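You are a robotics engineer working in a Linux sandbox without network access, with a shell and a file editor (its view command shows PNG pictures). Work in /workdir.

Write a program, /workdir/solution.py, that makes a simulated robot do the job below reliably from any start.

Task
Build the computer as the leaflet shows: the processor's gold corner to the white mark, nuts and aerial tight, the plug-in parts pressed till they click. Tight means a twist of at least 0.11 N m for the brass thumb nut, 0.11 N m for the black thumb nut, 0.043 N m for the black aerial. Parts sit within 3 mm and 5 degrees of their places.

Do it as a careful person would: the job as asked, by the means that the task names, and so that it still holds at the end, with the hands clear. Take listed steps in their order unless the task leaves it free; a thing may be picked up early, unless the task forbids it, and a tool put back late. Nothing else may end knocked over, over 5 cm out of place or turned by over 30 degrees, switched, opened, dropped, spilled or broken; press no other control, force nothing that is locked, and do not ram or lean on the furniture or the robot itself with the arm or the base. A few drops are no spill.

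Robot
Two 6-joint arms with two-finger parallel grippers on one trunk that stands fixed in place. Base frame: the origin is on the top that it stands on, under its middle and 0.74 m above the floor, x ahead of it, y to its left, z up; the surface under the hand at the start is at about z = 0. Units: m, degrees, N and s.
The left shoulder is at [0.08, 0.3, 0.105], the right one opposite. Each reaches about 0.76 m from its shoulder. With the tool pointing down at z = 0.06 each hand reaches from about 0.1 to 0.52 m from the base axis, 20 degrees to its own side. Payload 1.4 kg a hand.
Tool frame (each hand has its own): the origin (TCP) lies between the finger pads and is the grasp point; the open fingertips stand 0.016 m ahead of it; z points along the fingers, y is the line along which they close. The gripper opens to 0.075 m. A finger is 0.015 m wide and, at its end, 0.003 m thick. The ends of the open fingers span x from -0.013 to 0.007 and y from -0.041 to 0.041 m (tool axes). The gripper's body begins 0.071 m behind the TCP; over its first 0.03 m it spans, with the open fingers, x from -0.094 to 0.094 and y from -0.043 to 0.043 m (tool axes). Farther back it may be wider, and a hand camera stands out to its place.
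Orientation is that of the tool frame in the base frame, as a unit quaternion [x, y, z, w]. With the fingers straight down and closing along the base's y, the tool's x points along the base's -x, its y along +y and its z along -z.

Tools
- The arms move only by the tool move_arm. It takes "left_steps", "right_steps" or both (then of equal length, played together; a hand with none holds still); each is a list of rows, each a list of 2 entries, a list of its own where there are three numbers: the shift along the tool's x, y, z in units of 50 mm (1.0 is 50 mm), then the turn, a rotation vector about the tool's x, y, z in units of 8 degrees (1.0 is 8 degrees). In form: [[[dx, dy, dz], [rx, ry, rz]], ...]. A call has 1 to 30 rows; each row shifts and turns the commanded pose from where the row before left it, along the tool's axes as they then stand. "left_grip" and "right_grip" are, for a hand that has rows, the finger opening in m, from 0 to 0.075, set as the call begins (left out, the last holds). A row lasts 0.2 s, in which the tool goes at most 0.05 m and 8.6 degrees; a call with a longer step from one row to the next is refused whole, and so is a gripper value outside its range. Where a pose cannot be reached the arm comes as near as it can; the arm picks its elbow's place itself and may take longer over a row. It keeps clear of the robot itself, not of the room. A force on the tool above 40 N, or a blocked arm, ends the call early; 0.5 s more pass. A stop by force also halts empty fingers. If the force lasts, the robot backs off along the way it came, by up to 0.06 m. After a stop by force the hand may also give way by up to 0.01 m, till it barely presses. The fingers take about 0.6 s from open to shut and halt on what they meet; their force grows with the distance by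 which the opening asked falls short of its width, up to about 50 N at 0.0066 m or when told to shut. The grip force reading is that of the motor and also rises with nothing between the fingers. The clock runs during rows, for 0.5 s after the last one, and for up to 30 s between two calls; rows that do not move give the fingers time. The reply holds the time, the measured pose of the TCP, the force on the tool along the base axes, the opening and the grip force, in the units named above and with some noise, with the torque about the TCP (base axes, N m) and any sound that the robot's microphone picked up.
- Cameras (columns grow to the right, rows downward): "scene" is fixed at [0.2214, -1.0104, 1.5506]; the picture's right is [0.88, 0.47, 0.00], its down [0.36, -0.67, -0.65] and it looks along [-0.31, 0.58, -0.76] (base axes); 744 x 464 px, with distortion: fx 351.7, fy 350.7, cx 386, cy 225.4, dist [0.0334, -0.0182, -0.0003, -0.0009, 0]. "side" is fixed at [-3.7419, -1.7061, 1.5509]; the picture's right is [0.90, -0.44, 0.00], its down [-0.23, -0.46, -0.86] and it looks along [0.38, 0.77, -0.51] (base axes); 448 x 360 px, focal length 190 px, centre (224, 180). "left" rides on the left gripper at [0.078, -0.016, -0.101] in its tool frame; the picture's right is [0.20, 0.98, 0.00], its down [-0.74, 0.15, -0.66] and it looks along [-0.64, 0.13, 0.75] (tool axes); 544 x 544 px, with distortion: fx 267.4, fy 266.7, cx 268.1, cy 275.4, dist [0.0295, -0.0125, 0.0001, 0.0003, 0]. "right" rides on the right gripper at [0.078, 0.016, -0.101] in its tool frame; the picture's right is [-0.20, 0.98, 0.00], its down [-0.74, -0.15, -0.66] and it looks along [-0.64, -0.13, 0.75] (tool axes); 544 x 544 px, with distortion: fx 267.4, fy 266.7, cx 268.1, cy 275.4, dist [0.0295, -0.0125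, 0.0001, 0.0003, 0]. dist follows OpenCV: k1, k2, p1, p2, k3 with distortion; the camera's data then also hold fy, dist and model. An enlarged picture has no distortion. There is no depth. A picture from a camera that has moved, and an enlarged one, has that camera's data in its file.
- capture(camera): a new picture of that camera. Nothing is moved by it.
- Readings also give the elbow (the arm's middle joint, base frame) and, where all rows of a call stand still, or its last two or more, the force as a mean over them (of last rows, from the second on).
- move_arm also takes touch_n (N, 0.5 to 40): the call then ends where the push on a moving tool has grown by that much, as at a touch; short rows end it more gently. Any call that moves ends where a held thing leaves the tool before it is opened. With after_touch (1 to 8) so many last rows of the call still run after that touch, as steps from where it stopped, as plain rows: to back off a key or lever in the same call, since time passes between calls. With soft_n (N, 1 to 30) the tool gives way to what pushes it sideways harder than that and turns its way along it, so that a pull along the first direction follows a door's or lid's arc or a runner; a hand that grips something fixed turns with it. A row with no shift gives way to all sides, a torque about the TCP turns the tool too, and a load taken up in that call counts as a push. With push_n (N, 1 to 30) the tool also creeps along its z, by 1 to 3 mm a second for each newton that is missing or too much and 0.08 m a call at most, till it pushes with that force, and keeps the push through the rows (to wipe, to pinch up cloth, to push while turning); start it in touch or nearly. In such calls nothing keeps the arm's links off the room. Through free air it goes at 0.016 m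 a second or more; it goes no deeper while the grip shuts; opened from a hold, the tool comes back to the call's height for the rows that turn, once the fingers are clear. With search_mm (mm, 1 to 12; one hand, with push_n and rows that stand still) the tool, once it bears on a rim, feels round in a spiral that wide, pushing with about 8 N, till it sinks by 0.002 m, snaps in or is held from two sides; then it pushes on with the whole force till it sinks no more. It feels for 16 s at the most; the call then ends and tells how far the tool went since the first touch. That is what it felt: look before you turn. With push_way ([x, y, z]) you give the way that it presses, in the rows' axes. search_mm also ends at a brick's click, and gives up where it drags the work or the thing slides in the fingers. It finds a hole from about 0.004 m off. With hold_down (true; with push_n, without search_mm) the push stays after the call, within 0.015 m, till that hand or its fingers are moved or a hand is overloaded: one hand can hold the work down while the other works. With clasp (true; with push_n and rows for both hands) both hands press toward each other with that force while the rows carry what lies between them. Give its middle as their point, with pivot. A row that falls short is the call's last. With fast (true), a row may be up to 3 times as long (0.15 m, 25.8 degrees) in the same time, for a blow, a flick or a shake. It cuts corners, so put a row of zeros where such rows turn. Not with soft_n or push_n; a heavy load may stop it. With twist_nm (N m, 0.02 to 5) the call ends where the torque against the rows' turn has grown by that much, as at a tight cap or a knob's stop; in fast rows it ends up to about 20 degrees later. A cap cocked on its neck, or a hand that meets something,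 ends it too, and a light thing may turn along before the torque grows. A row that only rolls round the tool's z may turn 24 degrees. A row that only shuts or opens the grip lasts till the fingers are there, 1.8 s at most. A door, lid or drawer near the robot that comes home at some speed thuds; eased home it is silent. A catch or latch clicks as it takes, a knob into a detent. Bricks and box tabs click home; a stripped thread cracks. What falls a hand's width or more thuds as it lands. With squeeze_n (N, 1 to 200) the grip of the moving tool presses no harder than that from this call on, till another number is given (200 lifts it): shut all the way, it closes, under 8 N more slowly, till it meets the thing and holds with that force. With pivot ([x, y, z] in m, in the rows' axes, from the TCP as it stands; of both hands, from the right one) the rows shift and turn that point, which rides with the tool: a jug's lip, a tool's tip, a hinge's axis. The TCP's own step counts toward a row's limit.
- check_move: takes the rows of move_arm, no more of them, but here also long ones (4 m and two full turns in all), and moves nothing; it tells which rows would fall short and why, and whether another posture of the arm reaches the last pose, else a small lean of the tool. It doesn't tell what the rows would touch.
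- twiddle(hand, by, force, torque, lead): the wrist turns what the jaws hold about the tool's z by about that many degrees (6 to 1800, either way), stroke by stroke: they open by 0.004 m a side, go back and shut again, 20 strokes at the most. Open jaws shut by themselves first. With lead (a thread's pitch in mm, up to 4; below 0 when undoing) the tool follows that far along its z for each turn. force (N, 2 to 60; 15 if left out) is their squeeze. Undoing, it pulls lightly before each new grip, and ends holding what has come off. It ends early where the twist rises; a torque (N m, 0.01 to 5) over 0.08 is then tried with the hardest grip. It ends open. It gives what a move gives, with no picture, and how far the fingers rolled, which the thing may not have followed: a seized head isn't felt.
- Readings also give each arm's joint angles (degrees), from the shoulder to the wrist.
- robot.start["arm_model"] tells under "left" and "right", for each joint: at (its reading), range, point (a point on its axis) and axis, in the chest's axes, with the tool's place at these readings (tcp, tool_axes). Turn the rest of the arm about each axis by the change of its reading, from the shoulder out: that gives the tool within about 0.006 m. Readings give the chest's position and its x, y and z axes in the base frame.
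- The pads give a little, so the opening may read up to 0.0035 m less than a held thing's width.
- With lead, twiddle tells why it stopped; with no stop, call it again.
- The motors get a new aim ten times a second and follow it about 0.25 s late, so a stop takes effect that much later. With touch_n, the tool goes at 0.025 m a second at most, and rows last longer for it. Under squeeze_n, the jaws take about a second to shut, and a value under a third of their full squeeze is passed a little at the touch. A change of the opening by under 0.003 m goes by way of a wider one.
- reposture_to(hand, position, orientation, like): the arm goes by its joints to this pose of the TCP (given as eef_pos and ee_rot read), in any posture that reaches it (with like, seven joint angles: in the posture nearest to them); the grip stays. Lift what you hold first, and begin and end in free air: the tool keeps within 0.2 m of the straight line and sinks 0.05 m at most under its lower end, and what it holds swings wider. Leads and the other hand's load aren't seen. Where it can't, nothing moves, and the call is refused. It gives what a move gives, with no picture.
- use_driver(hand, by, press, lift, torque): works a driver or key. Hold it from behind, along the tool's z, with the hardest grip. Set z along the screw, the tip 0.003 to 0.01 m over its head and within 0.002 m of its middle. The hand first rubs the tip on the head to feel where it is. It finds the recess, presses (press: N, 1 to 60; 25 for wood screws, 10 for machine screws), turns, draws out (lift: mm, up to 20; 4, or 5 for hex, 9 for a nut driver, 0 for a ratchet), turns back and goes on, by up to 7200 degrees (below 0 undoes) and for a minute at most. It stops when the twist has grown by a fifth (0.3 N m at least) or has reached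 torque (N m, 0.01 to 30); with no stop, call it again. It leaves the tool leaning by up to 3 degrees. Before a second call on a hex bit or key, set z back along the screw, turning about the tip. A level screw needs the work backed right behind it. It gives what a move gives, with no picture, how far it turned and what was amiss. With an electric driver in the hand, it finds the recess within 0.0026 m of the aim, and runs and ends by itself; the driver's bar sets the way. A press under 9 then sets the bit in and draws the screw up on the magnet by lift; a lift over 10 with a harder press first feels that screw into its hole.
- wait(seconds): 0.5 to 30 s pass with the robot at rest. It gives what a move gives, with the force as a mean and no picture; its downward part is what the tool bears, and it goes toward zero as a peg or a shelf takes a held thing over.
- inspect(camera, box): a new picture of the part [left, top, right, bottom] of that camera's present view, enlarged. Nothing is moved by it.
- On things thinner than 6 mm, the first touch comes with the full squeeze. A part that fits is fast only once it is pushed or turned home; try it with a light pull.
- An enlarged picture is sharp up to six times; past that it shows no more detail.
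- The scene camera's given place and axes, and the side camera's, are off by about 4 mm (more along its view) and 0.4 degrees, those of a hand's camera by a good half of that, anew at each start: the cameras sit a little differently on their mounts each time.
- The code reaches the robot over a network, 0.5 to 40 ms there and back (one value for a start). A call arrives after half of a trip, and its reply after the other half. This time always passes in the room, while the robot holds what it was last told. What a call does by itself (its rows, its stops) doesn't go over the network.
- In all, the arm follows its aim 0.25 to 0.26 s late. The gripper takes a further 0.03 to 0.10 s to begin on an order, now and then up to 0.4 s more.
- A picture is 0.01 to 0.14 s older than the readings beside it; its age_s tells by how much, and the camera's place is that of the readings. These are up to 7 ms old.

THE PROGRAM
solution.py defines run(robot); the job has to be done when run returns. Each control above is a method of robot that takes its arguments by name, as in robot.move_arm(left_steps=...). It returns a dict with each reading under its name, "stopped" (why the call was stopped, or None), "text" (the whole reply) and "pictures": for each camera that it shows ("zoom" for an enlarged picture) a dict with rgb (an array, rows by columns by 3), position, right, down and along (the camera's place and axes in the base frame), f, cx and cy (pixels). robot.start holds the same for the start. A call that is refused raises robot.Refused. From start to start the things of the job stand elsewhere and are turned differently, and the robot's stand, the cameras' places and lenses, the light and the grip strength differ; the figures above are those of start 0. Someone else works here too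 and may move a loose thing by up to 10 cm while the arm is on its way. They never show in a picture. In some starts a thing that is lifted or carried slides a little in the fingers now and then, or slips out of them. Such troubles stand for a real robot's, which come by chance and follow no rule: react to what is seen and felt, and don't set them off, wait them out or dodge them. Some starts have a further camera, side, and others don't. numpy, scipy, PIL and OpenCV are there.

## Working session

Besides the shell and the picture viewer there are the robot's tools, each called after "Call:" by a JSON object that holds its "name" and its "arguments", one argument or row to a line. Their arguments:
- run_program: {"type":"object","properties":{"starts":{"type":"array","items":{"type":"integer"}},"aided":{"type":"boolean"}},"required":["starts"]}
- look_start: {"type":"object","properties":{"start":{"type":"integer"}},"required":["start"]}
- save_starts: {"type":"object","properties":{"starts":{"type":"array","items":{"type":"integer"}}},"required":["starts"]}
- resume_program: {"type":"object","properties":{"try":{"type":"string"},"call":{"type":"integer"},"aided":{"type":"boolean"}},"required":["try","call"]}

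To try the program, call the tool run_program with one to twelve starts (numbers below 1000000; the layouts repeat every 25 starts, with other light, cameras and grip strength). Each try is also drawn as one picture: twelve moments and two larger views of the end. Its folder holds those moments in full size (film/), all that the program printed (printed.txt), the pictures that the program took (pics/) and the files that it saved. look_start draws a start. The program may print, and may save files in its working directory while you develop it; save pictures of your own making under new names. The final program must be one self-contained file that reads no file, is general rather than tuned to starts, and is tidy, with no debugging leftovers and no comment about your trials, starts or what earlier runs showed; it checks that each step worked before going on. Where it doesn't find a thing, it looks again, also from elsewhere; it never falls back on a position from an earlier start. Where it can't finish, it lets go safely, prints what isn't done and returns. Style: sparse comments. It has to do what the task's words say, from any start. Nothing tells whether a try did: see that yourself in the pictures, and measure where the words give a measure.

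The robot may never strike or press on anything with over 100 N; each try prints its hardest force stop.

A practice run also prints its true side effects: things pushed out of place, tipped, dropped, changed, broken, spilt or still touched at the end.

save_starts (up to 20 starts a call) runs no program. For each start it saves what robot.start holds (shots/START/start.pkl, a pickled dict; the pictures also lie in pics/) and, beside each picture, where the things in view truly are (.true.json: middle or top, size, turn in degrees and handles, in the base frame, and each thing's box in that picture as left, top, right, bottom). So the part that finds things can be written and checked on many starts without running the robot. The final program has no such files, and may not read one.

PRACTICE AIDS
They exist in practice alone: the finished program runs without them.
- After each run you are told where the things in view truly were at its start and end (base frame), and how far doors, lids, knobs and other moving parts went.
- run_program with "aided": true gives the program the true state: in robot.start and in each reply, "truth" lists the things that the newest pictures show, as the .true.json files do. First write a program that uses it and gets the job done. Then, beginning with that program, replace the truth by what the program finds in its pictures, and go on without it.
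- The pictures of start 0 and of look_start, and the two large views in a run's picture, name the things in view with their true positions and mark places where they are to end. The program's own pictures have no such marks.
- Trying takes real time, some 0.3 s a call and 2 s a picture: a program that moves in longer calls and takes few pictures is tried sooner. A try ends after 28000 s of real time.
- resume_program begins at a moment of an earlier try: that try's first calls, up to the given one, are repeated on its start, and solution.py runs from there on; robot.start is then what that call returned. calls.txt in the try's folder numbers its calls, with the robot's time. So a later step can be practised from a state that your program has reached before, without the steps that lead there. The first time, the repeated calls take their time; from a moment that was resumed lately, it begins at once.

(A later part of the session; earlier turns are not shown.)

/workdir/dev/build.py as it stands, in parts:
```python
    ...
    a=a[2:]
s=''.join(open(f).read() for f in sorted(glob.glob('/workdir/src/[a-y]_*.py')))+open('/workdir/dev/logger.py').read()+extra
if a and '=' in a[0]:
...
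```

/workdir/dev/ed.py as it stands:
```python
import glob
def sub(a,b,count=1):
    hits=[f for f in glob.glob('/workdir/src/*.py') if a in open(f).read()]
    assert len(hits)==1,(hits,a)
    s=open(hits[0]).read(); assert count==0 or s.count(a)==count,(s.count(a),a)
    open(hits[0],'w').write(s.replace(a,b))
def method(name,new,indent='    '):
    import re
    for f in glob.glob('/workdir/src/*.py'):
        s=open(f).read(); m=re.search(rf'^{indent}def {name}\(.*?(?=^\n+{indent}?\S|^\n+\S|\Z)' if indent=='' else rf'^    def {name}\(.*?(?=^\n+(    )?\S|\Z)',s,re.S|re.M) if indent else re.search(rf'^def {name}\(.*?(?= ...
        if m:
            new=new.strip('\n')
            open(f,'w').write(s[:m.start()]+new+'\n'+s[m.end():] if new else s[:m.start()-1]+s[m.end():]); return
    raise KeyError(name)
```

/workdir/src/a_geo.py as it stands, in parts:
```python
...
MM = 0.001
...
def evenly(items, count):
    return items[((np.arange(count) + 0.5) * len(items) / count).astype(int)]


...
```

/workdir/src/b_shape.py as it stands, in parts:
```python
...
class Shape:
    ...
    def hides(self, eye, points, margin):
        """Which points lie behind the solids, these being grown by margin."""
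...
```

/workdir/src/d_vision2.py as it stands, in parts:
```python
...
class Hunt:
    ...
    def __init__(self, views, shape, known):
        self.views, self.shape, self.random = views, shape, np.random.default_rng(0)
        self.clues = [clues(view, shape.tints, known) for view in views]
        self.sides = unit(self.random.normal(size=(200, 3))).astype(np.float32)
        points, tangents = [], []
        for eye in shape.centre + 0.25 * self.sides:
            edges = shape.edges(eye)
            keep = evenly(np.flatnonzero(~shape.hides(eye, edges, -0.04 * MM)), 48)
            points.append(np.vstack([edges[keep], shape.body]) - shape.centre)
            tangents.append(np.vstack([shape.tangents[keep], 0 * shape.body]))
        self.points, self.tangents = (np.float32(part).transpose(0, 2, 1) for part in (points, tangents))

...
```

Call:
{"name": "run_program", "arguments": {
  "starts": [0,1,2,3,4,5,6,7,8,9,10,11],
  "aided": true
}}

```text
start 0: the program ran to its end; ended at 153 s after 105 calls; force stops 0; side effects: none; picture: runs/025_start0/film.png
truly, at the start (base frame, m): main board middle [0.425, 0.275, 0.05], turned -89.0 degrees; processor middle [0.291, 0.465, 0.018], turned -21.0 degrees; heat sink middle [0.16, 0.122, 0.02], turned -23.0 degrees; power supply middle [0.234, -0.243, 0.023], turned 27.0 degrees; black thumb nut middle [0.193, -0.345, 0.008], turned -112.0 degrees; memory stick middle [0.404, -0.196, 0.025], turned -93.0 degrees; disk drive middle [0.464, -0.304, 0.058], turned -93.0 degrees; brass thumb nut middle [0.114, -0.368, 0.008], turned -119.0 degrees; black thumb nut middle [0.268, -0.382, 0.008], turned -112.0 degrees; memory stick middle [0.402, -0.232, 0.025], turned -93.0 degrees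; disk drive middle [0.422, -0.301, 0.058], turned -93.0 degrees; cooling fan middle [0.246, 0.332, 0.008], turned -88.0 degrees; network card middle [0.374, -0.298, 0.039], turned -93.0 degrees; orange boot stick middle [0.336, -0.27, 0.034], turned -93.0 degrees; black aerial middle [0.333, -0.32, 0.058], turned -93.0 degrees; parts stand middle [0.4, -0.262, 0.013], turned -93.0 degrees
truly, at the end (base frame, m): main board middle [0.419, 0.243, 0.05], turned -89.0 degrees; processor middle [0.291, 0.465, 0.018], turned -21.0 degrees; heat sink middle [0.16, 0.122, 0.02], turned -23.0 degrees; power supply middle [0.234, -0.243, 0.023], turned 27.0 degrees; memory stick middle [0.404, -0.196, 0.025], turned -93.0 degrees; disk drive middle [0.464, -0.304, 0.058], turned -93.0 degrees; brass thumb nut middle [0.114, -0.368, 0.008], turned -119.0 degrees; black thumb nut middle [0.268, -0.382, 0.008], turned -112.0 degrees; memory stick middle [0.402, -0.232, 0.025], turned -93.0 degrees; disk drive middle [0.422, -0.301, 0.058], turned -93.0 degrees; cooling fan middle [0.246, 0.332, 0.008], turned -88.0 degrees; network card middle [0.374, -0.298, 0.039], turned -93.0 degrees; orange boot stick middle [0.336, -0.27, 0.034], turned -93.0 degrees; black aerial middle [0.333, -0.32, 0.058], turned -93.0 degrees; board rest middle [0.425, 0.276, 0.011], turned -89.0 degrees; pink block middle [0.291, 0.465, 0.008], turned -111.0 degrees
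Trying again, as the main board was let fall.
[((np.arange(count) + 0.5) * len(items) / count).astype(int)]
           ~~~~~^^^^^^^^^^^^^^^^^^^^^^^^^^^^^^^^^^^^^^^^^^^^^^^^^^^^^^^^^^^^^
IndexError: index 0 is out of bounds for axis 0 with size 0

start 1: the program ran to its end; ended at 154 s after 105 calls; force stops 0; side effects: none; picture: runs/025_start1/film.png
truly, at the start (base frame, m): main board middle [0.415, 0.258, 0.05], turned -88.0 degrees; processor middle [0.356, 0.468, 0.018], turned 26.0 degrees; heat sink middle [0.13, 0.171, 0.02], turned -34.0 degrees; power supply middle [0.16, -0.19, 0.023], turned -22.0 degrees; memory stick middle [0.417, -0.219, 0.025], turned -85.0 degrees; disk drive middle [0.491, -0.317, 0.058], turned -85.0 degrees; black thumb nut middle [0.289, -0.416, 0.008], turned -112.0 degrees; memory stick middle [0.42, -0.255, 0.025], turned -85.0 degrees; disk drive middle [0.45, -0.32, 0.058], turned -85.0 degrees; cooling fan middle [0.231, 0.251, 0.008], turned -92.0 degrees; network card middle [0.402, -0.324, 0.039], turned -85.0 degrees; orange boot stick middle [0.36, -0.302, 0.034], turned -85.0 degrees; black aerial middle [0.364, -0.352, 0.058], turned -85.0 degrees; parts stand middle [0.422, -0.285, 0.013], turned -85.0 degrees; pink block middle [0.356, 0.468, 0.008], turned -64.0 degrees; computer frame middle [0.35, 0.0, 0.016], turned -90.0 degrees
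truly, at the end (base frame, m): main board middle [0.412, 0.206, 0.051], turned -89.0 degrees; heat sink middle [0.13, 0.171, 0.02], turned -34.0 degrees; power supply middle [0.16, -0.19, 0.023], turned -22.0 degrees; black thumb nut middle [0.212, -0.363, 0.008], turned -62.0 degrees; memory stick middle [0.417, -0.219, 0.025], turned -85.0 degrees; disk drive middle [0.491, -0.317, 0.058], turned -85.0 degrees; brass thumb nut middle [0.215, -0.303, 0.008], turned -113.0 degrees; black thumb nut middle [0.289, -0.416, 0.008], turned -112.0 degrees; memory stick middle [0.42, -0.255, 0.025], turned -85.0 degrees; disk drive middle [0.45, -0.32, 0.058], turned -85.0 degrees; cooling fan middle [0.231, 0.251, 0.008], turned -92.0 degrees; network card middle [0.402, -0.324, 0.039], turned -85.0 degrees; orange boot stick middle [0.36, -0.302, 0.034], turned -85.0 degrees; black aerial middle [0.364, -0.352, 0.058], turned -85.0 degrees; board rest middle [0.415, 0.258, 0.011], turned -88.0 degrees; leaflet middle [0.655, 0.088, 0.133], turned -89.0 degrees
Trying again, as the main board was let fall.
[((np.arange(count) + 0.5) * len(items) / count).astype(int)]
           ~~~~~^^^^^^^^^^^^^^^^^^^^^^^^^^^^^^^^^^^^^^^^^^^^^^^^^^^^^^^^^^^^^
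IndexError: index 0 is out of bounds for axis 0 with size 0

start 2: the program ran to its end; ended at 631 s after 473 calls; force stops 0; side effects: none; picture: runs/025_start2/film.png
truly, at the start (base frame, m): main board middle [0.393, 0.286, 0.05], turned -93.0 degrees; processor middle [0.443, 0.437, 0.018], turned 5.0 degrees; heat sink middle [0.227, 0.233, 0.02], turned -15.0 degrees; power supply middle [0.178, -0.188, 0.023], turned -5.0 degrees; memory stick middle [0.418, -0.238, 0.025], turned -94.0 degrees; disk drive middle [0.478, -0.346, 0.058], turned -94.0 degrees; brass thumb nut middle [0.325, -0.46, 0.008], turned -90.0 degrees; black thumb nut middle [0.373, -0.434, 0.008], turned -84.0 degrees; memory stick middle [0.416, -0.274, 0.025], turned -94.0 degrees; disk drive middle [0.436, -0.343, 0.058], turned -94.0 degrees; cooling fan middle [0.203, 0.39, 0.008], turned -98.0 degrees; network card middle [0.388, -0.339, 0.039], turned -94.0 degrees; orange boot stick middle [0.35, -0.311, 0.034], turned -94.0 degrees; black aerial middle [0.347, -0.361, 0.058], turned -94.0 degrees; board rest middle [0.393, 0.286, 0.011], turned -93.0 degrees; parts stand middle [0.414, -0.303, 0.013], turned -94.0 degrees
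truly, at the end (base frame, m): main board middle [0.35, 0.054, 0.046], turned -90.0 degrees; heat sink middle [0.35, 0.082, 0.049], turned 90.0 degrees; power supply middle [0.392, -0.099, 0.032], turned -90.0 degrees; black thumb nut middle [0.275, -0.351, 0.008], turned -74.0 degrees; memory stick middle [0.418, -0.238, 0.025], turned -94.0 degrees; disk drive middle [0.478, -0.346, 0.058], turned -94.0 degrees; brass thumb nut middle [0.325, -0.46, 0.008], turned -90.0 degrees; black thumb nut middle [0.373, -0.434, 0.008], turned -84.0 degrees; memory stick middle [0.416, -0.274, 0.025], turned -94.0 degrees; disk drive middle [0.436, -0.343, 0.058], turned -94.0 degrees; cooling fan middle [0.35, 0.082, 0.069], turned -90.0 degrees; network card middle [0.388, -0.339, 0.039], turned -94.0 degrees; orange boot stick middle [0.35, -0.311, 0.034], turned -94.0 degrees; black aerial middle [0.347, -0.361, 0.058], turned -94.0 degrees; board rest middle [0.393, 0.286, 0.011], turned -93.0 degrees; pink block middle [0.443, 0.437, 0.008], turned -85.0 degrees
Trying again, as the processor was let fall.
Trying again, as the heat sink was let fall.
Trying again, as the fan was let fall.
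Trying again, as the power supply was let fall.
The computer is built.

start 3: the program ran to its end; ended at 153 s after 104 calls; force stops 0; side effects: none; picture: runs/025_start3/film.png
truly, at the start (base frame, m): main board middle [0.428, 0.267, 0.05], turned -85.0 degrees; processor middle [0.385, 0.468, 0.018], turned -3.0 degrees; heat sink middle [0.142, 0.14, 0.02], turned -19.0 degrees; power supply middle [0.243, -0.234, 0.023], turned 8.0 degrees; memory stick middle [0.409, -0.223, 0.025], turned -83.0 degrees; disk drive middle [0.488, -0.318, 0.058], turned -83.0 degrees; black thumb nut middle [0.288, -0.437, 0.008], turned -74.0 degrees; memory stick middle [0.414, -0.259, 0.025], turned -83.0 degrees; disk drive middle [0.446, -0.323, 0.058], turned -83.0 degrees; cooling fan middle [0.305, 0.411, 0.008], turned -74.0 degrees; network card middle [0.399, -0.328, 0.039], turned -83.0 degrees; orange boot stick middle [0.356, -0.309, 0.034], turned -83.0 degrees; black aerial middle [0.362, -0.358, 0.058], turned -83.0 degrees; board rest middle [0.428, 0.267, 0.011], turned -85.0 degrees; parts stand middle [0.418, -0.288, 0.013], turned -83.0 degrees; pink block middle [0.385, 0.468, 0.008], turned -93.0 degrees
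truly, at the end (base frame, m): main board middle [0.388, 0.121, 0.049], turned -83.0 degrees; heat sink middle [0.142, 0.14, 0.02], turned -19.0 degrees; power supply middle [0.243, -0.234, 0.023], turned 8.0 degrees; brass thumb nut middle [0.111, -0.225, 0.008], turned -115.0 degrees; black thumb nut middle [0.246, -0.343, 0.008], turned -107.0 degrees; memory stick middle [0.409, -0.223, 0.025], turned -83.0 degrees; disk drive middle [0.488, -0.318, 0.058], turned -83.0 degrees; brass thumb nut middle [0.131, -0.404, 0.008], turned -102.0 degrees; black thumb nut middle [0.288, -0.437, 0.008], turned -74.0 degrees; memory stick middle [0.414, -0.259, 0.025], turned -83.0 degrees; disk drive middle [0.446, -0.323, 0.058], turned -83.0 degrees; cooling fan middle [0.305, 0.411, 0.008], turned -74.0 degrees; network card middle [0.399, -0.328, 0.039], turned -83.0 degrees; orange boot stick middle [0.356, -0.309, 0.034], turned -83.0 degrees; black aerial middle [0.362, -0.358, 0.058], turned -83.0 degrees; board rest middle [0.428, 0.267, 0.011], turned -85.0 degrees
Trying again, as the main board was let fall.
[((np.arange(count) + 0.5) * len(items) / count).astype(int)]
           ~~~~~^^^^^^^^^^^^^^^^^^^^^^^^^^^^^^^^^^^^^^^^^^^^^^^^^^^^^^^^^^^^^
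IndexError: index 0 is out of bounds for axis 0 with size 0

start 4: the program ran to its end; ended at 638 s after 421 calls; force stops 0; side effects: none; picture: runs/025_start4/film.png
truly, at the start (base frame, m): main board middle [0.393, 0.271, 0.05], turned -90.0 degrees; processor middle [0.36, 0.431, 0.018], turned 35.0 degrees; heat sink middle [0.197, 0.247, 0.02], turned 28.0 degrees; black thumb nut middle [0.291, -0.352, 0.008], turned -86.0 degrees; memory stick middle [0.422, -0.216, 0.025], turned -93.0 degrees; disk drive middle [0.483, -0.323, 0.058], turned -93.0 degrees; black thumb nut middle [0.387, -0.445, 0.008], turned -111.0 degrees; memory stick middle [0.42, -0.252, 0.025], turned -93.0 degrees; disk drive middle [0.441, -0.321, 0.058], turned -93.0 degrees; cooling fan middle [0.228, 0.379, 0.008], turned -84.0 degrees; network card middle [0.393, -0.317, 0.039], turned -93.0 degrees; orange boot stick middle [0.354, -0.29, 0.034], turned -93.0 degrees; black aerial middle [0.352, -0.34, 0.058], turned -93.0 degrees; parts stand middle [0.419, -0.282, 0.013], turned -93.0 degrees; pink block middle [0.36, 0.431, 0.008], turned -55.0 degrees; computer frame middle [0.35, 0.0, 0.016], turned -90.0 degrees
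truly, at the end (base frame, m): main board middle [0.35, 0.055, 0.046], turned -91.0 degrees; processor middle [0.36, 0.431, 0.018], turned 35.0 degrees; heat sink middle [0.197, 0.247, 0.02], turned 28.0 degrees; power supply middle [0.391, -0.097, 0.032], turned -90.0 degrees; brass thumb nut middle [0.175, -0.335, 0.008], turned -126.0 degrees; black thumb nut middle [0.291, -0.352, 0.008], turned -86.0 degrees; memory stick middle [0.422, -0.217, 0.025], turned -93.0 degrees; disk drive middle [0.483, -0.324, 0.058], turned -93.0 degrees; brass thumb nut middle [0.183, -0.265, 0.008], turned -62.0 degrees; black thumb nut middle [0.387, -0.445, 0.008], turned -111.0 degrees; memory stick middle [0.42, -0.253, 0.025], turned -93.0 degrees; disk drive middle [0.361, -0.182, 0.064], turned -93.0 degrees; cooling fan middle [0.228, 0.379, 0.008], turned -84.0 degrees; network card middle [0.393, -0.318, 0.039], turned -93.0 degrees; orange boot stick middle [0.354, -0.291, 0.034], turned -93.0 degrees; black aerial middle [0.422, 0.052, 0.098], turned -44.0 degrees
Trying again, as the power supply was let fall.
Trying again, as the disk was let fall.
Trying again, as there is no way to grip the disk.
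FAILED there is no way to grip the disk
Trying again, as the aerial was let fall.
The computer is built.

start 5: the program ran to its end; ended at 153 s after 105 calls; force stops 0; side effects: none; picture: runs/025_start5/film.png
truly, at the start (base frame, m): main board middle [0.437, 0.279, 0.05], turned -88.0 degrees; processor middle [0.305, 0.458, 0.018], turned 0.0 degrees; memory stick middle [0.395, -0.214, 0.025], turned -78.0 degrees; disk drive middle [0.481, -0.302, 0.058], turned -78.0 degrees; black thumb nut middle [0.292, -0.443, 0.008], turned -82.0 degrees; memory stick middle [0.402, -0.249, 0.025], turned -78.0 degrees; disk drive middle [0.44, -0.311, 0.058], turned -78.0 degrees; cooling fan middle [0.255, 0.347, 0.008], turned -65.0 degrees; network card middle [0.393, -0.319, 0.039], turned -78.0 degrees; orange boot stick middle [0.348, -0.303, 0.034], turned -78.0 degrees; black aerial middle [0.359, -0.352, 0.058], turned -78.0 degrees; board rest middle [0.437, 0.279, 0.011], turned -88.0 degrees; parts stand middle [0.409, -0.278, 0.013], turned -78.0 degrees; pink block middle [0.305, 0.458, 0.008], turned -90.0 degrees; computer frame middle [0.35, 0.0, 0.016], turned -90.0 degrees; masking tape middle [0.66, 0.5, 0.013], turned -90.0 degrees
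truly, at the end (base frame, m): main board middle [0.416, 0.171, 0.053], turned -89.0 degrees; power supply middle [0.158, -0.193, 0.023], turned 35.0 degrees; brass thumb nut middle [0.209, -0.356, 0.008], turned -109.0 degrees; memory stick middle [0.395, -0.214, 0.025], turned -78.0 degrees; disk drive middle [0.481, -0.302, 0.058], turned -78.0 degrees; brass thumb nut middle [0.213, -0.399, 0.008], turned -59.0 degrees; black thumb nut middle [0.292, -0.443, 0.008], turned -82.0 degrees; memory stick middle [0.402, -0.249, 0.025], turned -78.0 degrees; disk drive middle [0.44, -0.311, 0.058], turned -78.0 degrees; cooling fan middle [0.255, 0.347, 0.008], turned -65.0 degrees; network card middle [0.393, -0.319, 0.039], turned -78.0 degrees; orange boot stick middle [0.348, -0.303, 0.034], turned -78.0 degrees; black aerial middle [0.359, -0.352, 0.058], turned -78.0 degrees; board rest middle [0.437, 0.279, 0.011], turned -88.0 degrees; computer frame middle [0.35, 0.0, 0.016], turned -90.0 degrees; leaflet middle [0.644, -0.038, 0.133], turned -89.0 degrees
Trying again, as the main board was let fall.
[((np.arange(count) + 0.5) * len(items) / count).astype(int)]
           ~~~~~^^^^^^^^^^^^^^^^^^^^^^^^^^^^^^^^^^^^^^^^^^^^^^^^^^^^^^^^^^^^^
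IndexError: index 0 is out of bounds for axis 0 with size 0

start 6: the program ran to its end; ended at 153 s after 105 calls; force stops 0; side effects: none; picture: runs/025_start6/film.png
truly, at the start (base frame, m): main board middle [0.403, 0.266, 0.05], turned -95.0 degrees; processor middle [0.451, 0.421, 0.018], turned -32.0 degrees; heat sink middle [0.201, 0.226, 0.02], turned 22.0 degrees; power supply middle [0.154, -0.232, 0.023], turned -9.0 degrees; memory stick middle [0.409, -0.212, 0.025], turned -85.0 degrees; disk drive middle [0.484, -0.309, 0.058], turned -85.0 degrees; memory stick middle [0.412, -0.248, 0.025], turned -85.0 degrees; disk drive middle [0.443, -0.313, 0.058], turned -85.0 degrees; cooling fan middle [0.182, 0.363, 0.008], turned -99.0 degrees; network card middle [0.395, -0.317, 0.039], turned -85.0 degrees; orange boot stick middle [0.353, -0.296, 0.034], turned -85.0 degrees; black aerial middle [0.357, -0.345, 0.058], turned -85.0 degrees; board rest middle [0.403, 0.266, 0.011], turned -95.0 degrees; parts stand middle [0.415, -0.278, 0.013], turned -85.0 degrees; pink block middle [0.451, 0.421, 0.008], turned -122.0 degrees; leaflet middle [0.648, 0.104, 0.133], turned -94.0 degrees
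truly, at the end (base frame, m): main board middle [0.37, 0.102, 0.048], turned -92.0 degrees; heat sink middle [0.201, 0.226, 0.02], turned 22.0 degrees; power supply middle [0.154, -0.232, 0.023], turned -9.0 degrees; memory stick middle [0.409, -0.212, 0.025], turned -85.0 degrees; disk drive middle [0.484, -0.309, 0.058], turned -85.0 degrees; black thumb nut middle [0.252, -0.361, 0.008], turned -91.0 degrees; memory stick middle [0.412, -0.248, 0.025], turned -85.0 degrees; disk drive middle [0.443, -0.313, 0.058], turned -85.0 degrees; cooling fan middle [0.182, 0.363, 0.008], turned -99.0 degrees; network card middle [0.395, -0.317, 0.039], turned -85.0 degrees; orange boot stick middle [0.353, -0.296, 0.034], turned -85.0 degrees; black aerial middle [0.357, -0.345, 0.058], turned -85.0 degrees; board rest middle [0.403, 0.266, 0.011], turned -95.0 degrees; computer frame middle [0.35, 0.0, 0.016], turned -90.0 degrees; leaflet middle [0.648, 0.104, 0.133], turned -94.0 degrees; parts stand middle [0.415, -0.278, 0.013], turned -85.0 degrees
Trying again, as the main board was let fall.
[((np.arange(count) + 0.5) * len(items) / count).astype(int)]
           ~~~~~^^^^^^^^^^^^^^^^^^^^^^^^^^^^^^^^^^^^^^^^^^^^^^^^^^^^^^^^^^^^^
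IndexError: index 0 is out of bounds for axis 0 with size 0

start 7: the program ran to its end; ended at 152 s after 105 calls; force stops 0; side effects: none; picture: runs/025_start7/film.png
truly, at the start (base frame, m): main board middle [0.397, 0.277, 0.05], turned -88.0 degrees; processor middle [0.429, 0.43, 0.018], turned 9.0 degrees; heat sink middle [0.187, 0.233, 0.02], turned 30.0 degrees; power supply middle [0.232, -0.231, 0.023], turned 6.0 degrees; memory stick middle [0.398, -0.232, 0.025], turned -73.0 degrees; disk drive middle [0.492, -0.311, 0.058], turned -73.0 degrees; black thumb nut middle [0.279, -0.398, 0.008], turned -110.0 degrees; memory stick middle [0.409, -0.266, 0.025], turned -73.0 degrees; disk drive middle [0.452, -0.324, 0.058], turned -73.0 degrees; cooling fan middle [0.197, 0.369, 0.008], turned -108.0 degrees; network card middle [0.406, -0.337, 0.039], turned -73.0 degrees; orange boot stick middle [0.36, -0.325, 0.034], turned -73.0 degrees; black aerial middle [0.375, -0.373, 0.058], turned -73.0 degrees; parts stand middle [0.418, -0.295, 0.013], turned -73.0 degrees; pink block middle [0.429, 0.43, 0.008], turned -81.0 degrees; leaflet middle [0.613, 0.07, 0.133], turned -88.0 degrees
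truly, at the end (base frame, m): main board middle [0.369, 0.105, 0.047], turned -89.0 degrees; processor middle [0.429, 0.43, 0.018], turned 9.0 degrees; heat sink middle [0.187, 0.233, 0.02], turned 30.0 degrees; power supply middle [0.232, -0.231, 0.023], turned 6.0 degrees; memory stick middle [0.398, -0.232, 0.025], turned -73.0 degrees; disk drive middle [0.492, -0.311, 0.058], turned -73.0 degrees; black thumb nut middle [0.279, -0.398, 0.008], turned -110.0 degrees; memory stick middle [0.409, -0.266, 0.025], turned -73.0 degrees; disk drive middle [0.452, -0.324, 0.058], turned -73.0 degrees; cooling fan middle [0.197, 0.369, 0.008], turned -108.0 degrees; network card middle [0.406, -0.337, 0.039], turned -73.0 degrees; orange boot stick middle [0.36, -0.325, 0.034], turned -73.0 degrees; black aerial middle [0.375, -0.373, 0.058], turned -73.0 degrees; leaflet middle [0.613, 0.07, 0.133], turned -88.0 degrees; board rest middle [0.397, 0.277, 0.011], turned -88.0 degrees; computer frame middle [0.35, 0.0, 0.016], turned -90.0 degrees
Trying again, as the main board was let fall.
[((np.arange(count) + 0.5) * len(items) / count).astype(int)]
           ~~~~~^^^^^^^^^^^^^^^^^^^^^^^^^^^^^^^^^^^^^^^^^^^^^^^^^^^^^^^^^^^^^
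IndexError: index 0 is out of bounds for axis 0 with size 0

start 8: the program ran to its end; ended at 667 s after 495 calls; force stops 0; side effects: none; picture: runs/025_start8/film.png
truly, at the start (base frame, m): main board middle [0.426, 0.277, 0.05], turned -88.0 degrees; processor middle [0.312, 0.466, 0.018], turned -25.0 degrees; heat sink middle [0.141, 0.187, 0.02], turned -27.0 degrees; power supply middle [0.125, -0.153, 0.023], turned -11.0 degrees; memory stick middle [0.41, -0.239, 0.025], turned -94.0 degrees; disk drive middle [0.469, -0.348, 0.058], turned -94.0 degrees; black thumb nut middle [0.344, -0.441, 0.008], turned -125.0 degrees; memory stick middle [0.408, -0.275, 0.025], turned -94.0 degrees; disk drive middle [0.427, -0.345, 0.058], turned -94.0 degrees; cooling fan middle [0.203, 0.393, 0.008], turned -69.0 degrees; network card middle [0.38, -0.341, 0.039], turned -94.0 degrees; orange boot stick middle [0.341, -0.313, 0.034], turned -94.0 degrees; black aerial middle [0.338, -0.363, 0.058], turned -94.0 degrees; parts stand middle [0.406, -0.305, 0.013], turned -94.0 degrees; board rest middle [0.426, 0.277, 0.011], turned -88.0 degrees; pink block middle [0.312, 0.466, 0.008], turned -115.0 degrees
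truly, at the end (base frame, m): main board middle [0.351, 0.055, 0.046], turned -90.0 degrees; heat sink middle [0.141, 0.187, 0.02], turned -27.0 degrees; power supply middle [0.392, -0.098, 0.032], turned -90.0 degrees; brass thumb nut middle [0.124, -0.245, 0.008], turned -114.0 degrees; black thumb nut middle [0.259, -0.246, 0.008], turned -68.0 degrees; disk drive middle [0.467, -0.348, 0.058], turned -94.0 degrees; brass thumb nut middle [0.199, -0.319, 0.008], turned -95.0 degrees; black thumb nut middle [0.344, -0.441, 0.008], turned -125.0 degrees; memory stick middle [0.407, -0.275, 0.025], turned -94.0 degrees; disk drive middle [0.425, -0.345, 0.058], turned -94.0 degrees; cooling fan middle [0.203, 0.393, 0.008], turned -69.0 degrees; network card middle [0.377, -0.339, 0.014], turned -94.0 degrees; orange boot stick middle [0.423, 0.085, 0.069], turned -90.0 degrees; black aerial middle [0.325, -0.361, 0.059], turned -90.0 degrees; parts stand middle [0.404, -0.305, 0.013], turned -94.0 degrees; board rest middle [0.426, 0.277, 0.011], turned -88.0 degrees
Trying again, as the power supply was let fall.
Trying again, as the network card was let fall.
Trying again, as there is no way to grip the network card.
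FAILED there is no way to grip the network card
Trying again, as the boot stick was let fall.
Trying again, as something is in the way at the boot stick.
The computer is built.

start 9: the program ran to its end; ended at 150 s after 105 calls; force stops 0; side effects: none; picture: runs/025_start9/film.png
truly, at the start (base frame, m): main board middle [0.401, 0.262, 0.05], turned -81.0 degrees; heat sink middle [0.212, 0.245, 0.02], turned -33.0 degrees; power supply middle [0.165, -0.131, 0.023], turned 4.0 degrees; memory stick middle [0.428, -0.226, 0.025], turned -95.0 degrees; disk drive middle [0.485, -0.335, 0.058], turned -95.0 degrees; brass thumb nut middle [0.357, -0.419, 0.008], turned -57.0 degrees; memory stick middle [0.425, -0.262, 0.025], turned -95.0 degrees; disk drive middle [0.443, -0.331, 0.058], turned -95.0 degrees; cooling fan middle [0.245, 0.36, 0.008], turned -83.0 degrees; network card middle [0.396, -0.326, 0.039], turned -95.0 degrees; orange boot stick middle [0.358, -0.298, 0.034], turned -95.0 degrees; black aerial middle [0.353, -0.348, 0.058], turned -95.0 degrees; board rest middle [0.401, 0.262, 0.011], turned -81.0 degrees; parts stand middle [0.422, -0.291, 0.013], turned -95.0 degrees; computer frame middle [0.35, 0.0, 0.016], turned -90.0 degrees; masking tape middle [0.66, 0.5, 0.013], turned -90.0 degrees
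truly, at the end (base frame, m): main board middle [0.388, 0.158, 0.053], turned -86.0 degrees; heat sink middle [0.212, 0.245, 0.02], turned -33.0 degrees; power supply middle [0.165, -0.131, 0.023], turned 4.0 degrees; black thumb nut middle [0.24, -0.318, 0.008], turned -87.0 degrees; memory stick middle [0.428, -0.226, 0.025], turned -95.0 degrees; disk drive middle [0.485, -0.335, 0.058], turned -95.0 degrees; brass thumb nut middle [0.357, -0.419, 0.008], turned -57.0 degrees; black thumb nut middle [0.228, -0.379, 0.008], turned -87.0 degrees; memory stick middle [0.425, -0.262, 0.025], turned -95.0 degrees; disk drive middle [0.443, -0.331, 0.058], turned -95.0 degrees; network card middle [0.396, -0.326, 0.039], turned -95.0 degrees; orange boot stick middle [0.358, -0.298, 0.034], turned -95.0 degrees; black aerial middle [0.353, -0.348, 0.058], turned -95.0 degrees; board rest middle [0.4, 0.262, 0.011], turned -81.0 degrees; computer frame middle [0.35, 0.0, 0.016], turned -90.0 degrees; leaflet middle [0.642, -0.007, 0.133], turned -87.0 degrees
Trying again, as the main board was let fall.
[((np.arange(count) + 0.5) * len(items) / count).astype(int)]
           ~~~~~^^^^^^^^^^^^^^^^^^^^^^^^^^^^^^^^^^^^^^^^^^^^^^^^^^^^^^^^^^^^^
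IndexError: index 0 is out of bounds for axis 0 with size 0

start 10: the program ran to its end; ended at 164 s after 110 calls; force stops 0; side effects: none; picture: runs/025_start10/film.png
truly, at the start (base frame, m): main board middle [0.416, 0.265, 0.05], turned -82.0 degrees; processor middle [0.386, 0.453, 0.018], turned 4.0 degrees; heat sink middle [0.168, 0.205, 0.02], turned 35.0 degrees; power supply middle [0.185, -0.174, 0.023], turned 1.0 degrees; memory stick middle [0.411, -0.258, 0.025], turned -93.0 degrees; disk drive middle [0.471, -0.365, 0.058], turned -93.0 degrees; black thumb nut middle [0.28, -0.376, 0.008], turned -100.0 degrees; memory stick middle [0.409, -0.294, 0.025], turned -93.0 degrees; disk drive middle [0.43, -0.363, 0.058], turned -93.0 degrees; cooling fan middle [0.208, 0.383, 0.008], turned -79.0 degrees; network card middle [0.382, -0.36, 0.039], turned -93.0 degrees; orange boot stick middle [0.343, -0.333, 0.034], turned -93.0 degrees; black aerial middle [0.34, -0.383, 0.058], turned -93.0 degrees; parts stand middle [0.407, -0.324, 0.013], turned -93.0 degrees; pink block middle [0.386, 0.453, 0.008], turned -86.0 degrees; computer frame middle [0.35, 0.0, 0.016], turned -90.0 degrees
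truly, at the end (base frame, m): main board middle [0.398, 0.144, 0.054], turned -86.0 degrees; processor middle [0.386, 0.453, 0.018], turned 4.0 degrees; heat sink middle [0.168, 0.205, 0.02], turned 35.0 degrees; power supply middle [0.185, -0.174, 0.023], turned 1.0 degrees; memory stick middle [0.411, -0.258, 0.025], turned -93.0 degrees; disk drive middle [0.471, -0.365, 0.058], turned -93.0 degrees; black thumb nut middle [0.28, -0.376, 0.008], turned -100.0 degrees; memory stick middle [0.409, -0.294, 0.025], turned -93.0 degrees; disk drive middle [0.43, -0.363, 0.058], turned -93.0 degrees; cooling fan middle [0.208, 0.383, 0.008], turned -79.0 degrees; network card middle [0.382, -0.36, 0.039], turned -93.0 degrees; orange boot stick middle [0.343, -0.333, 0.034], turned -93.0 degrees; black aerial middle [0.34, -0.383, 0.058], turned -93.0 degrees; board rest middle [0.415, 0.265, 0.011], turned -82.0 degrees; leaflet middle [0.635, 0.003, 0.133], turned -90.0 degrees; computer frame middle [0.35, 0.0, 0.016], turned -90.0 degrees
Trying again, as the main board was let fall.
[((np.arange(count) + 0.5) * len(items) / count).astype(int)]
           ~~~~~^^^^^^^^^^^^^^^^^^^^^^^^^^^^^^^^^^^^^^^^^^^^^^^^^^^^^^^^^^^^^
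IndexError: index 0 is out of bounds for axis 0 with size 0

start 11: the program ran to its end; ended at 154 s after 105 calls; force stops 0; side effects: none; picture: runs/025_start11/film.png
truly, at the start (base frame, m): main board middle [0.416, 0.272, 0.05], turned -102.0 degrees; processor middle [0.351, 0.459, 0.018], turned 25.0 degrees; power supply middle [0.268, -0.234, 0.023], turned 19.0 degrees; memory stick middle [0.42, -0.187, 0.025], turned -91.0 degrees; disk drive middle [0.485, -0.292, 0.058], turned -91.0 degrees; memory stick middle [0.42, -0.223, 0.025], turned -91.0 degrees; disk drive middle [0.443, -0.291, 0.058], turned -91.0 degrees; cooling fan middle [0.251, 0.36, 0.008], turned -87.0 degrees; network card middle [0.396, -0.29, 0.039], turned -91.0 degrees; orange boot stick middle [0.356, -0.264, 0.034], turned -91.0 degrees; black aerial middle [0.355, -0.314, 0.058], turned -91.0 degrees; board rest middle [0.416, 0.272, 0.011], turned -102.0 degrees; parts stand middle [0.42, -0.253, 0.013], turned -91.0 degrees; pink block middle [0.351, 0.459, 0.008], turned -65.0 degrees; computer frame middle [0.35, 0.0, 0.016], turned -90.0 degrees; leaflet middle [0.658, -0.079, 0.133], turned -89.0 degrees
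truly, at the end (base frame, m): main board middle [0.376, 0.1, 0.05], turned -93.0 degrees; power supply middle [0.268, -0.234, 0.023], turned 19.0 degrees; memory stick middle [0.42, -0.187, 0.025], turned -91.0 degrees; disk drive middle [0.485, -0.292, 0.058], turned -91.0 degrees; brass thumb nut middle [0.196, -0.368, 0.008], turned -108.0 degrees; black thumb nut middle [0.256, -0.358, 0.008], turned -89.0 degrees; memory stick middle [0.42, -0.223, 0.025], turned -91.0 degrees; disk drive middle [0.443, -0.291, 0.058], turned -91.0 degrees; network card middle [0.396, -0.29, 0.039], turned -91.0 degrees; orange boot stick middle [0.356, -0.264, 0.034], turned -91.0 degrees; black aerial middle [0.355, -0.314, 0.058], turned -91.0 degrees; board rest middle [0.416, 0.272, 0.011], turned -102.0 degrees; computer frame middle [0.35, 0.0, 0.016], turned -90.0 degrees; leaflet middle [0.658, -0.079, 0.133], turned -89.0 degrees; parts stand middle [0.42, -0.253, 0.013], turned -91.0 degrees
Trying again, as the main board was let fall.
[((np.arange(count) + 0.5) * len(items) / count).astype(int)]
           ~~~~~^^^^^^^^^^^^^^^^^^^^^^^^^^^^^^^^^^^^^^^^^^^^^^^^^^^^^^^^^^^^^
IndexError: index 0 is out of bounds for axis 0 with size 0
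```

```bash
cd /workdir; cat > /tmp/e.py <<'E'
import sys; sys.path.insert(0,'/workdir/dev')
from ed import *
sub("""            keep = evenly(np.flatnonzero(~shape.hides(eye, edges, -0.04 * MM)), 48)
""","""            hidden = shape.hides(eye, edges, -0.04 * MM)
            keep = evenly(np.flatnonzero(hidden == hidden.min()), 48)
""")
E
python /tmp/e.py; for s in 2 4 8; do echo "--- $s"; grep -h "=====\|DROP\|\] find\|examine\|choose\|spot\|RETRY\|FAILED\|MISSED\|SLID\|shut\|check" runs/025_start$s/log.txt | sed -n '/DROP/,$p' | cut -c1-150 | sed -E 's/([0-9]{2,})\.[0-9]+/\1/g'; done
```

```text
--- 2
[129] DROP processor (425 183 101 0.14 0.22 31)
[130] RETRY the processor was let fall
[145] find processor 0.71 1144 (426 182 -2.47 -1.51 -1.35 31)
[157] examine processor 0.67 1233 (426 182 -2.21 -0.5 -0.62 31)
[158] choose processor (1.6 2.7) (0 0 7.7 0 -4 0) (14 31 89 57 92 49) 6 2
[161] spot processor 0.91 0.58 (0.91 2.11 -1.58 0.05 -0.04 0.25)
[174] shut 36 (0.64 1.55 -1.68 0.76 -0.35 -0.05)
[219] check processor 0.82 (1.13 0.87 -1.08 -0.28 -1.15 -0.4)
[219] ===== heat sink 299
[220] choose heat sink (0.5 0.6) (0 0 23 0 -8 0) (27 -18 140 56 81 -75) 12 2
[224] spot heat sink 0.76 0.55 (0.12 0.45 1.6 0.03 0.04 0.25)
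[231] shut 55 (-0.19 -1.22 0.17 0.08 0.21 -0.32)
[235] DROP heat sink (299 158 103 1.01 2.69 -39)
[236] RETRY the heat sink was let fall
[251] find heat sink 0.54 1526 (295 163 5.24 -6.3 21 148)
[263] examine heat sink 0.66 1615 (295 163 7.79 -16 -5.23 -30)
[264] choose heat sink (4.3 0.6) (0 0 23 0 -8 0) (19 -3 128 40 72 -4) 12 2
[267] spot heat sink 0.87 0.73 (-1.04 0.05 0.27 -0.11 -0.03 0.22)
[275] shut 55 (-0.1 0.44 -0.22 0.21 -0.12 -0.3)
[305] check heat sink 0.71 (0 -0.55 0.77 -0.03 -0.06 -0.22)
[305] ===== fan 410
[306] choose fan (0.4 1.7) (0 0 10 0 0 0) (-25 -10 139 52 90 -30) 10 2
[309] spot fan 0.87 0.82 (0.15 1.3 0.1 0.1 0.11 -0.01)
[316] shut 55 (0.03 -0.75 1.25 0.13 0.26 -0.18)
[320] DROP fan (270 365 112 0.24 -0.73 -6.96)
[321] RETRY the fan was let fall
[336] find fan 0.62 1762 (272 367 -1.14 1.24 0.97 -96)
[348] examine fan 0.76 1762 (272 366 -0.62 -0.35 -0.73 83)
[349] choose fan (0.4 1.6) (0 0 10 0 -8 0) (-16 -5 133 44 87 -20) 10 2
[352] spot fan 0.84 0.79 (-1.33 0.37 0.3 0.13 -0.05 0.09)
[359] shut 55 (-0.86 0.61 -0.27 0.53 0.17 -0.08)
[386] check fan 0.77 (-0.24 -0.38 0.82 -0.08 -0.23 0.2)
[386] ===== power supply 512
[389] choose power supply (0.6 0.9) (0 0 34 0 0 0) (50 -13 135 59 88 -35) 12 2
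[392] spot power supply 0.86 0.72 (-0.45 0.99 0.74 0.01 0.34 0.17)
[399] shut 54 (-1.29 -0.31 0.23 -0.14 0.18 -0.22)
[403] DROP power supply (274 -121 94 0.93 -0.73 46)
[404] RETRY the power supply was let fall
[419] find power supply 0.78 1562 (278 -117 31 -0.66 0.46 45)
[431] examine power supply 0.68 1628 (278 -117 32 -0.63 0.51 45)
[432] choose power supply (0.6 0.7) (0 0 34 0 -8 0) (39 7 108 59 88 -6) 11 2
[435] spot power supply 0.9 0.78 (-0.26 0.61 -0.2 0.01 -0.18 0.27)
[442] shut 54 (0.33 -0.59 1.67 0.22 0.15 -0.09)
[471] check power supply 0.8 (-0.17 -0.73 1.33 -0.93 0.44 0.1)
[473] ===== end 630
--- 4
[159] DROP power supply (276 -41 83 -0.12 -0.11 31)
[160] RETRY the power supply was let fall
[175] find power supply 0.74 1405 (230 -3.68 10 -1.54 -12 9.35)
[187] examine power supply 0.67 1574 (230 -2.85 12 -0.46 -12 9.2)
[188] choose power supply (0.7 0.8) (0 0 34 0 0 0) (61 15 102 56 99 53) 12 2
[191] spot power supply 0.94 0.8 (-1.42 1.13 0.07 -0.05 -0.28 0.01)
[199] shut 54 (0.17 0.15 0.63 -0.19 -0.08 0.29)
[228] check power supply 0.81 (-0.99 0.24 1.86 -0.77 0.44 0.16)
[228] ===== first disk 316
[229] choose disk (0.8 0.6) (0 0 70 0 -20 0) (-4 14 98 48 89 1) 6 2
[234] spot disk 0.98 0.97 (0.02 0.42 0.06 -0.07 0 0.05)
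[243] shut 69 (1.45 -0.03 0.61 -0.08 0.02 0.03)
[247] DROP disk (359 -142 102 -0.03 0.83 -0.44)
[248] RETRY the disk was let fall
[263] find disk 0.47 1304 (538 -124 35 -44 102 95)
[275] examine disk 0.42 1269 (575 -24 -7.38 67 -37 30)
[275] find disk
[287] find disk 0.73 912 (570 -51 44 28 -104 110)
[299] examine disk 0.67 988 (571 -154 52 -28 -107 -106)
[299] RETRY there is no way to grip the disk
[302] RETRY there is no way to grip the disk
[305] FAILED there is no way to grip the disk
[305] ===== aerial 461
[306] choose aerial (1.2 1.3) (0 0 72 0 -38 0) (-15 -19 133 30 73 -20) 25 2
[310] spot aerial 0.9 0.8 (-0.02 0.33 0 -0.03 0 0)
[318] shut 8.1 (-0.57 -0.3 0.5 0 -0.34 -0.09)
[322] DROP aerial (442 -178 124 -0.58 -0.68 38)
[323] RETRY the aerial was let fall
[338] find aerial 0.79 706 (443 -180 -2.67 -0.42 -0.11 -2.45)
[350] examine aerial 0.79 704 (443 -180 1.07 -0.29 0.58 177)
[351] choose aerial (1.2 1.3) (0 0 72 0 -38 0) (12 6 114 25 72 -21) 25 2
[354] spot aerial 0.9 0.85 (0.25 0.35 1.29 -0.28 0.05 0)
[362] shut 8.1 (0.48 0.43 0.23 -0.24 -0.02 0.11)
[419] check aerial 0.76 (0.04 0.08 0.33 0 0.06 0)
[421] ===== end 638
--- 8
[129] DROP power supply (168 -103 83 1.15 -1.06 67)
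[130] RETRY the power supply was let fall
[145] find power supply 0.82 1575 (171 -98 -0.7 -0.73 0.57 67)
[157] examine power supply 0.74 1575 (170 -98 0.73 -0.93 0.75 66)
[158] choose power supply (0.4 0.7) (0 0 34 0 -8 0) (64 -5 126 48 89 -6) 12 2
[161] spot power supply 0.88 0.74 (0.3 1.3 0.01 -0.02 0.15 0.4)
[168] shut 54 (0.1 -0.29 1 0.06 -0.2 0.08)
[174] held 0.27 (1.41 -0.55 0.72 -0.01 -0.09 0.28) 0.82 (1 0.15 6.78 0.03 -2.36 0.18) SLID
[178] held 0.31 (1.42 -0.46 1.1 0.02 0.05 0.13) 0.84 (0.99 0.15 6.8 0.02 -2.34 0.17) SLID
[199] check power supply 0.81 (0.23 0.01 1.5 -0.58 0.21 0.03)
[199] ===== network card 266
[200] choose network card (1.5 0.7) (-4.05 0 50 7.85 -7.85 89) (-5 7 109 59 81 -94) 7 2
[205] spot network card 0.79 0.57 (0.34 2.13 0.02 0 0.08 0.05)
[212] shut 9.1 (-0.36 0.36 0.16 0.17 0.14 -0.22)
[216] DROP network card (386 -341 121 -0.31 -3.02 -3.32)
[217] RETRY the network card was let fall
[232] find network card 0.76 1117 (389 -342 19 -1.7 -57 -6.88)
[244] examine network card 0.81 1141 (389 -342 18 -1.47 -56 -6.88)
[244] RETRY there is no way to grip the network card
[247] RETRY there is no way to grip the network card
[250] FAILED there is no way to grip the network card
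[250] ===== boot stick 343
[253] choose boot stick (33 12 12 1.6) (-5.9 0 46 0 -42 0) (-1 -30 148 18 92 -1) (185 -516 0 0 0 -120) 333 4
[257] spot boot stick 0.42 0.27 (-0.48 0.71 0 -0.01 0 -0.68)
[270] find boot stick 0.87 686 (342 -315 8.41 -1.22 -20 -4.3)
[282] examine boot stick 0.64 685 (342 -314 11 -33 1.6 173)
[283] choose boot stick (4.3 3.6) (0 0 42 0 -30 0) (0 -41 159 9 94 -1) 7 2
[286] spot boot stick 0.79 0.59 (-0.24 1.31 -0.86 -0.28 -0.02 -0.35)
[293] shut 17 (-0.3 -0.37 -0.07 0.11 0.02 0)
[297] DROP boot stick (453 -82 169 5.6 -8.81 -1.19)
[298] RETRY the boot stick was let fall
[313] find boot stick 0.76 750 (500 -48 1.66 114 -3.52 -139)
[325] examine boot stick 0.7 824 (501 -47 2 -1.5 -78 -2.33)
[330] choose boot stick (1.3 6.5 7 12 12 1.6) (6.42 0 31 0 60 0) (33 43 68 52 100 32) (210 -516 3.88 0 -90 0) 582 6
[333] spot boot stick 0.71 0.5 (2.19 1.48 2.88 0.34 0.05 0.11)
[340] shut 16 (0.9 -0.29 1.15 -0.25 0.06 -0.09)
[371] examine boot stick 0.67 907 (210 -516 5.55 -128 -0.24 126)
[374] choose boot stick (1.4 12 12 1.6) (-6.01 0 45 0 -48 0) (-104 8 141 41 52 68) (185 -516 0 0 0 -120) 369 4
[377] spot boot stick 0.83 0.63 (-0.42 -0.94 -2.08 0.79 0 -0.04)
[389] RETRY something is in the way at the boot stick
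[395] choose boot stick (1.4 12 12 1.6) (-6.68 0 34 -73 0 164) (-83 -9 141 39 51 -83) (185 -516 0 0 0 0) 372 4
[400] spot boot stick 0.75 0.66 (0.62 0.81 -0.57 -0.34 0.06 0.07)
[406] shut 16 (0.01 -1.31 0.1 0.12 -0.3 -0.08)
[439] examine boot stick 0.55 811 (184 -518 -0.28 0.15 1.33 179)
[440] choose boot stick (1.1 1.6) (0 0 42 0 -36 0) (-77 -12 133 46 57 -76) 9 2
[443] spot boot stick 0.81 0.77 (0.08 0.11 0.01 -0.27 0.01 -1.49)
[450] shut 17 (0.24 -0.09 0.44 -0.07 -0.06 0.09)
[492] check boot stick 0.78 (-0.48 0.3 0.97 -0.17 -0.18 -1.42)
[495] ===== end 667
```

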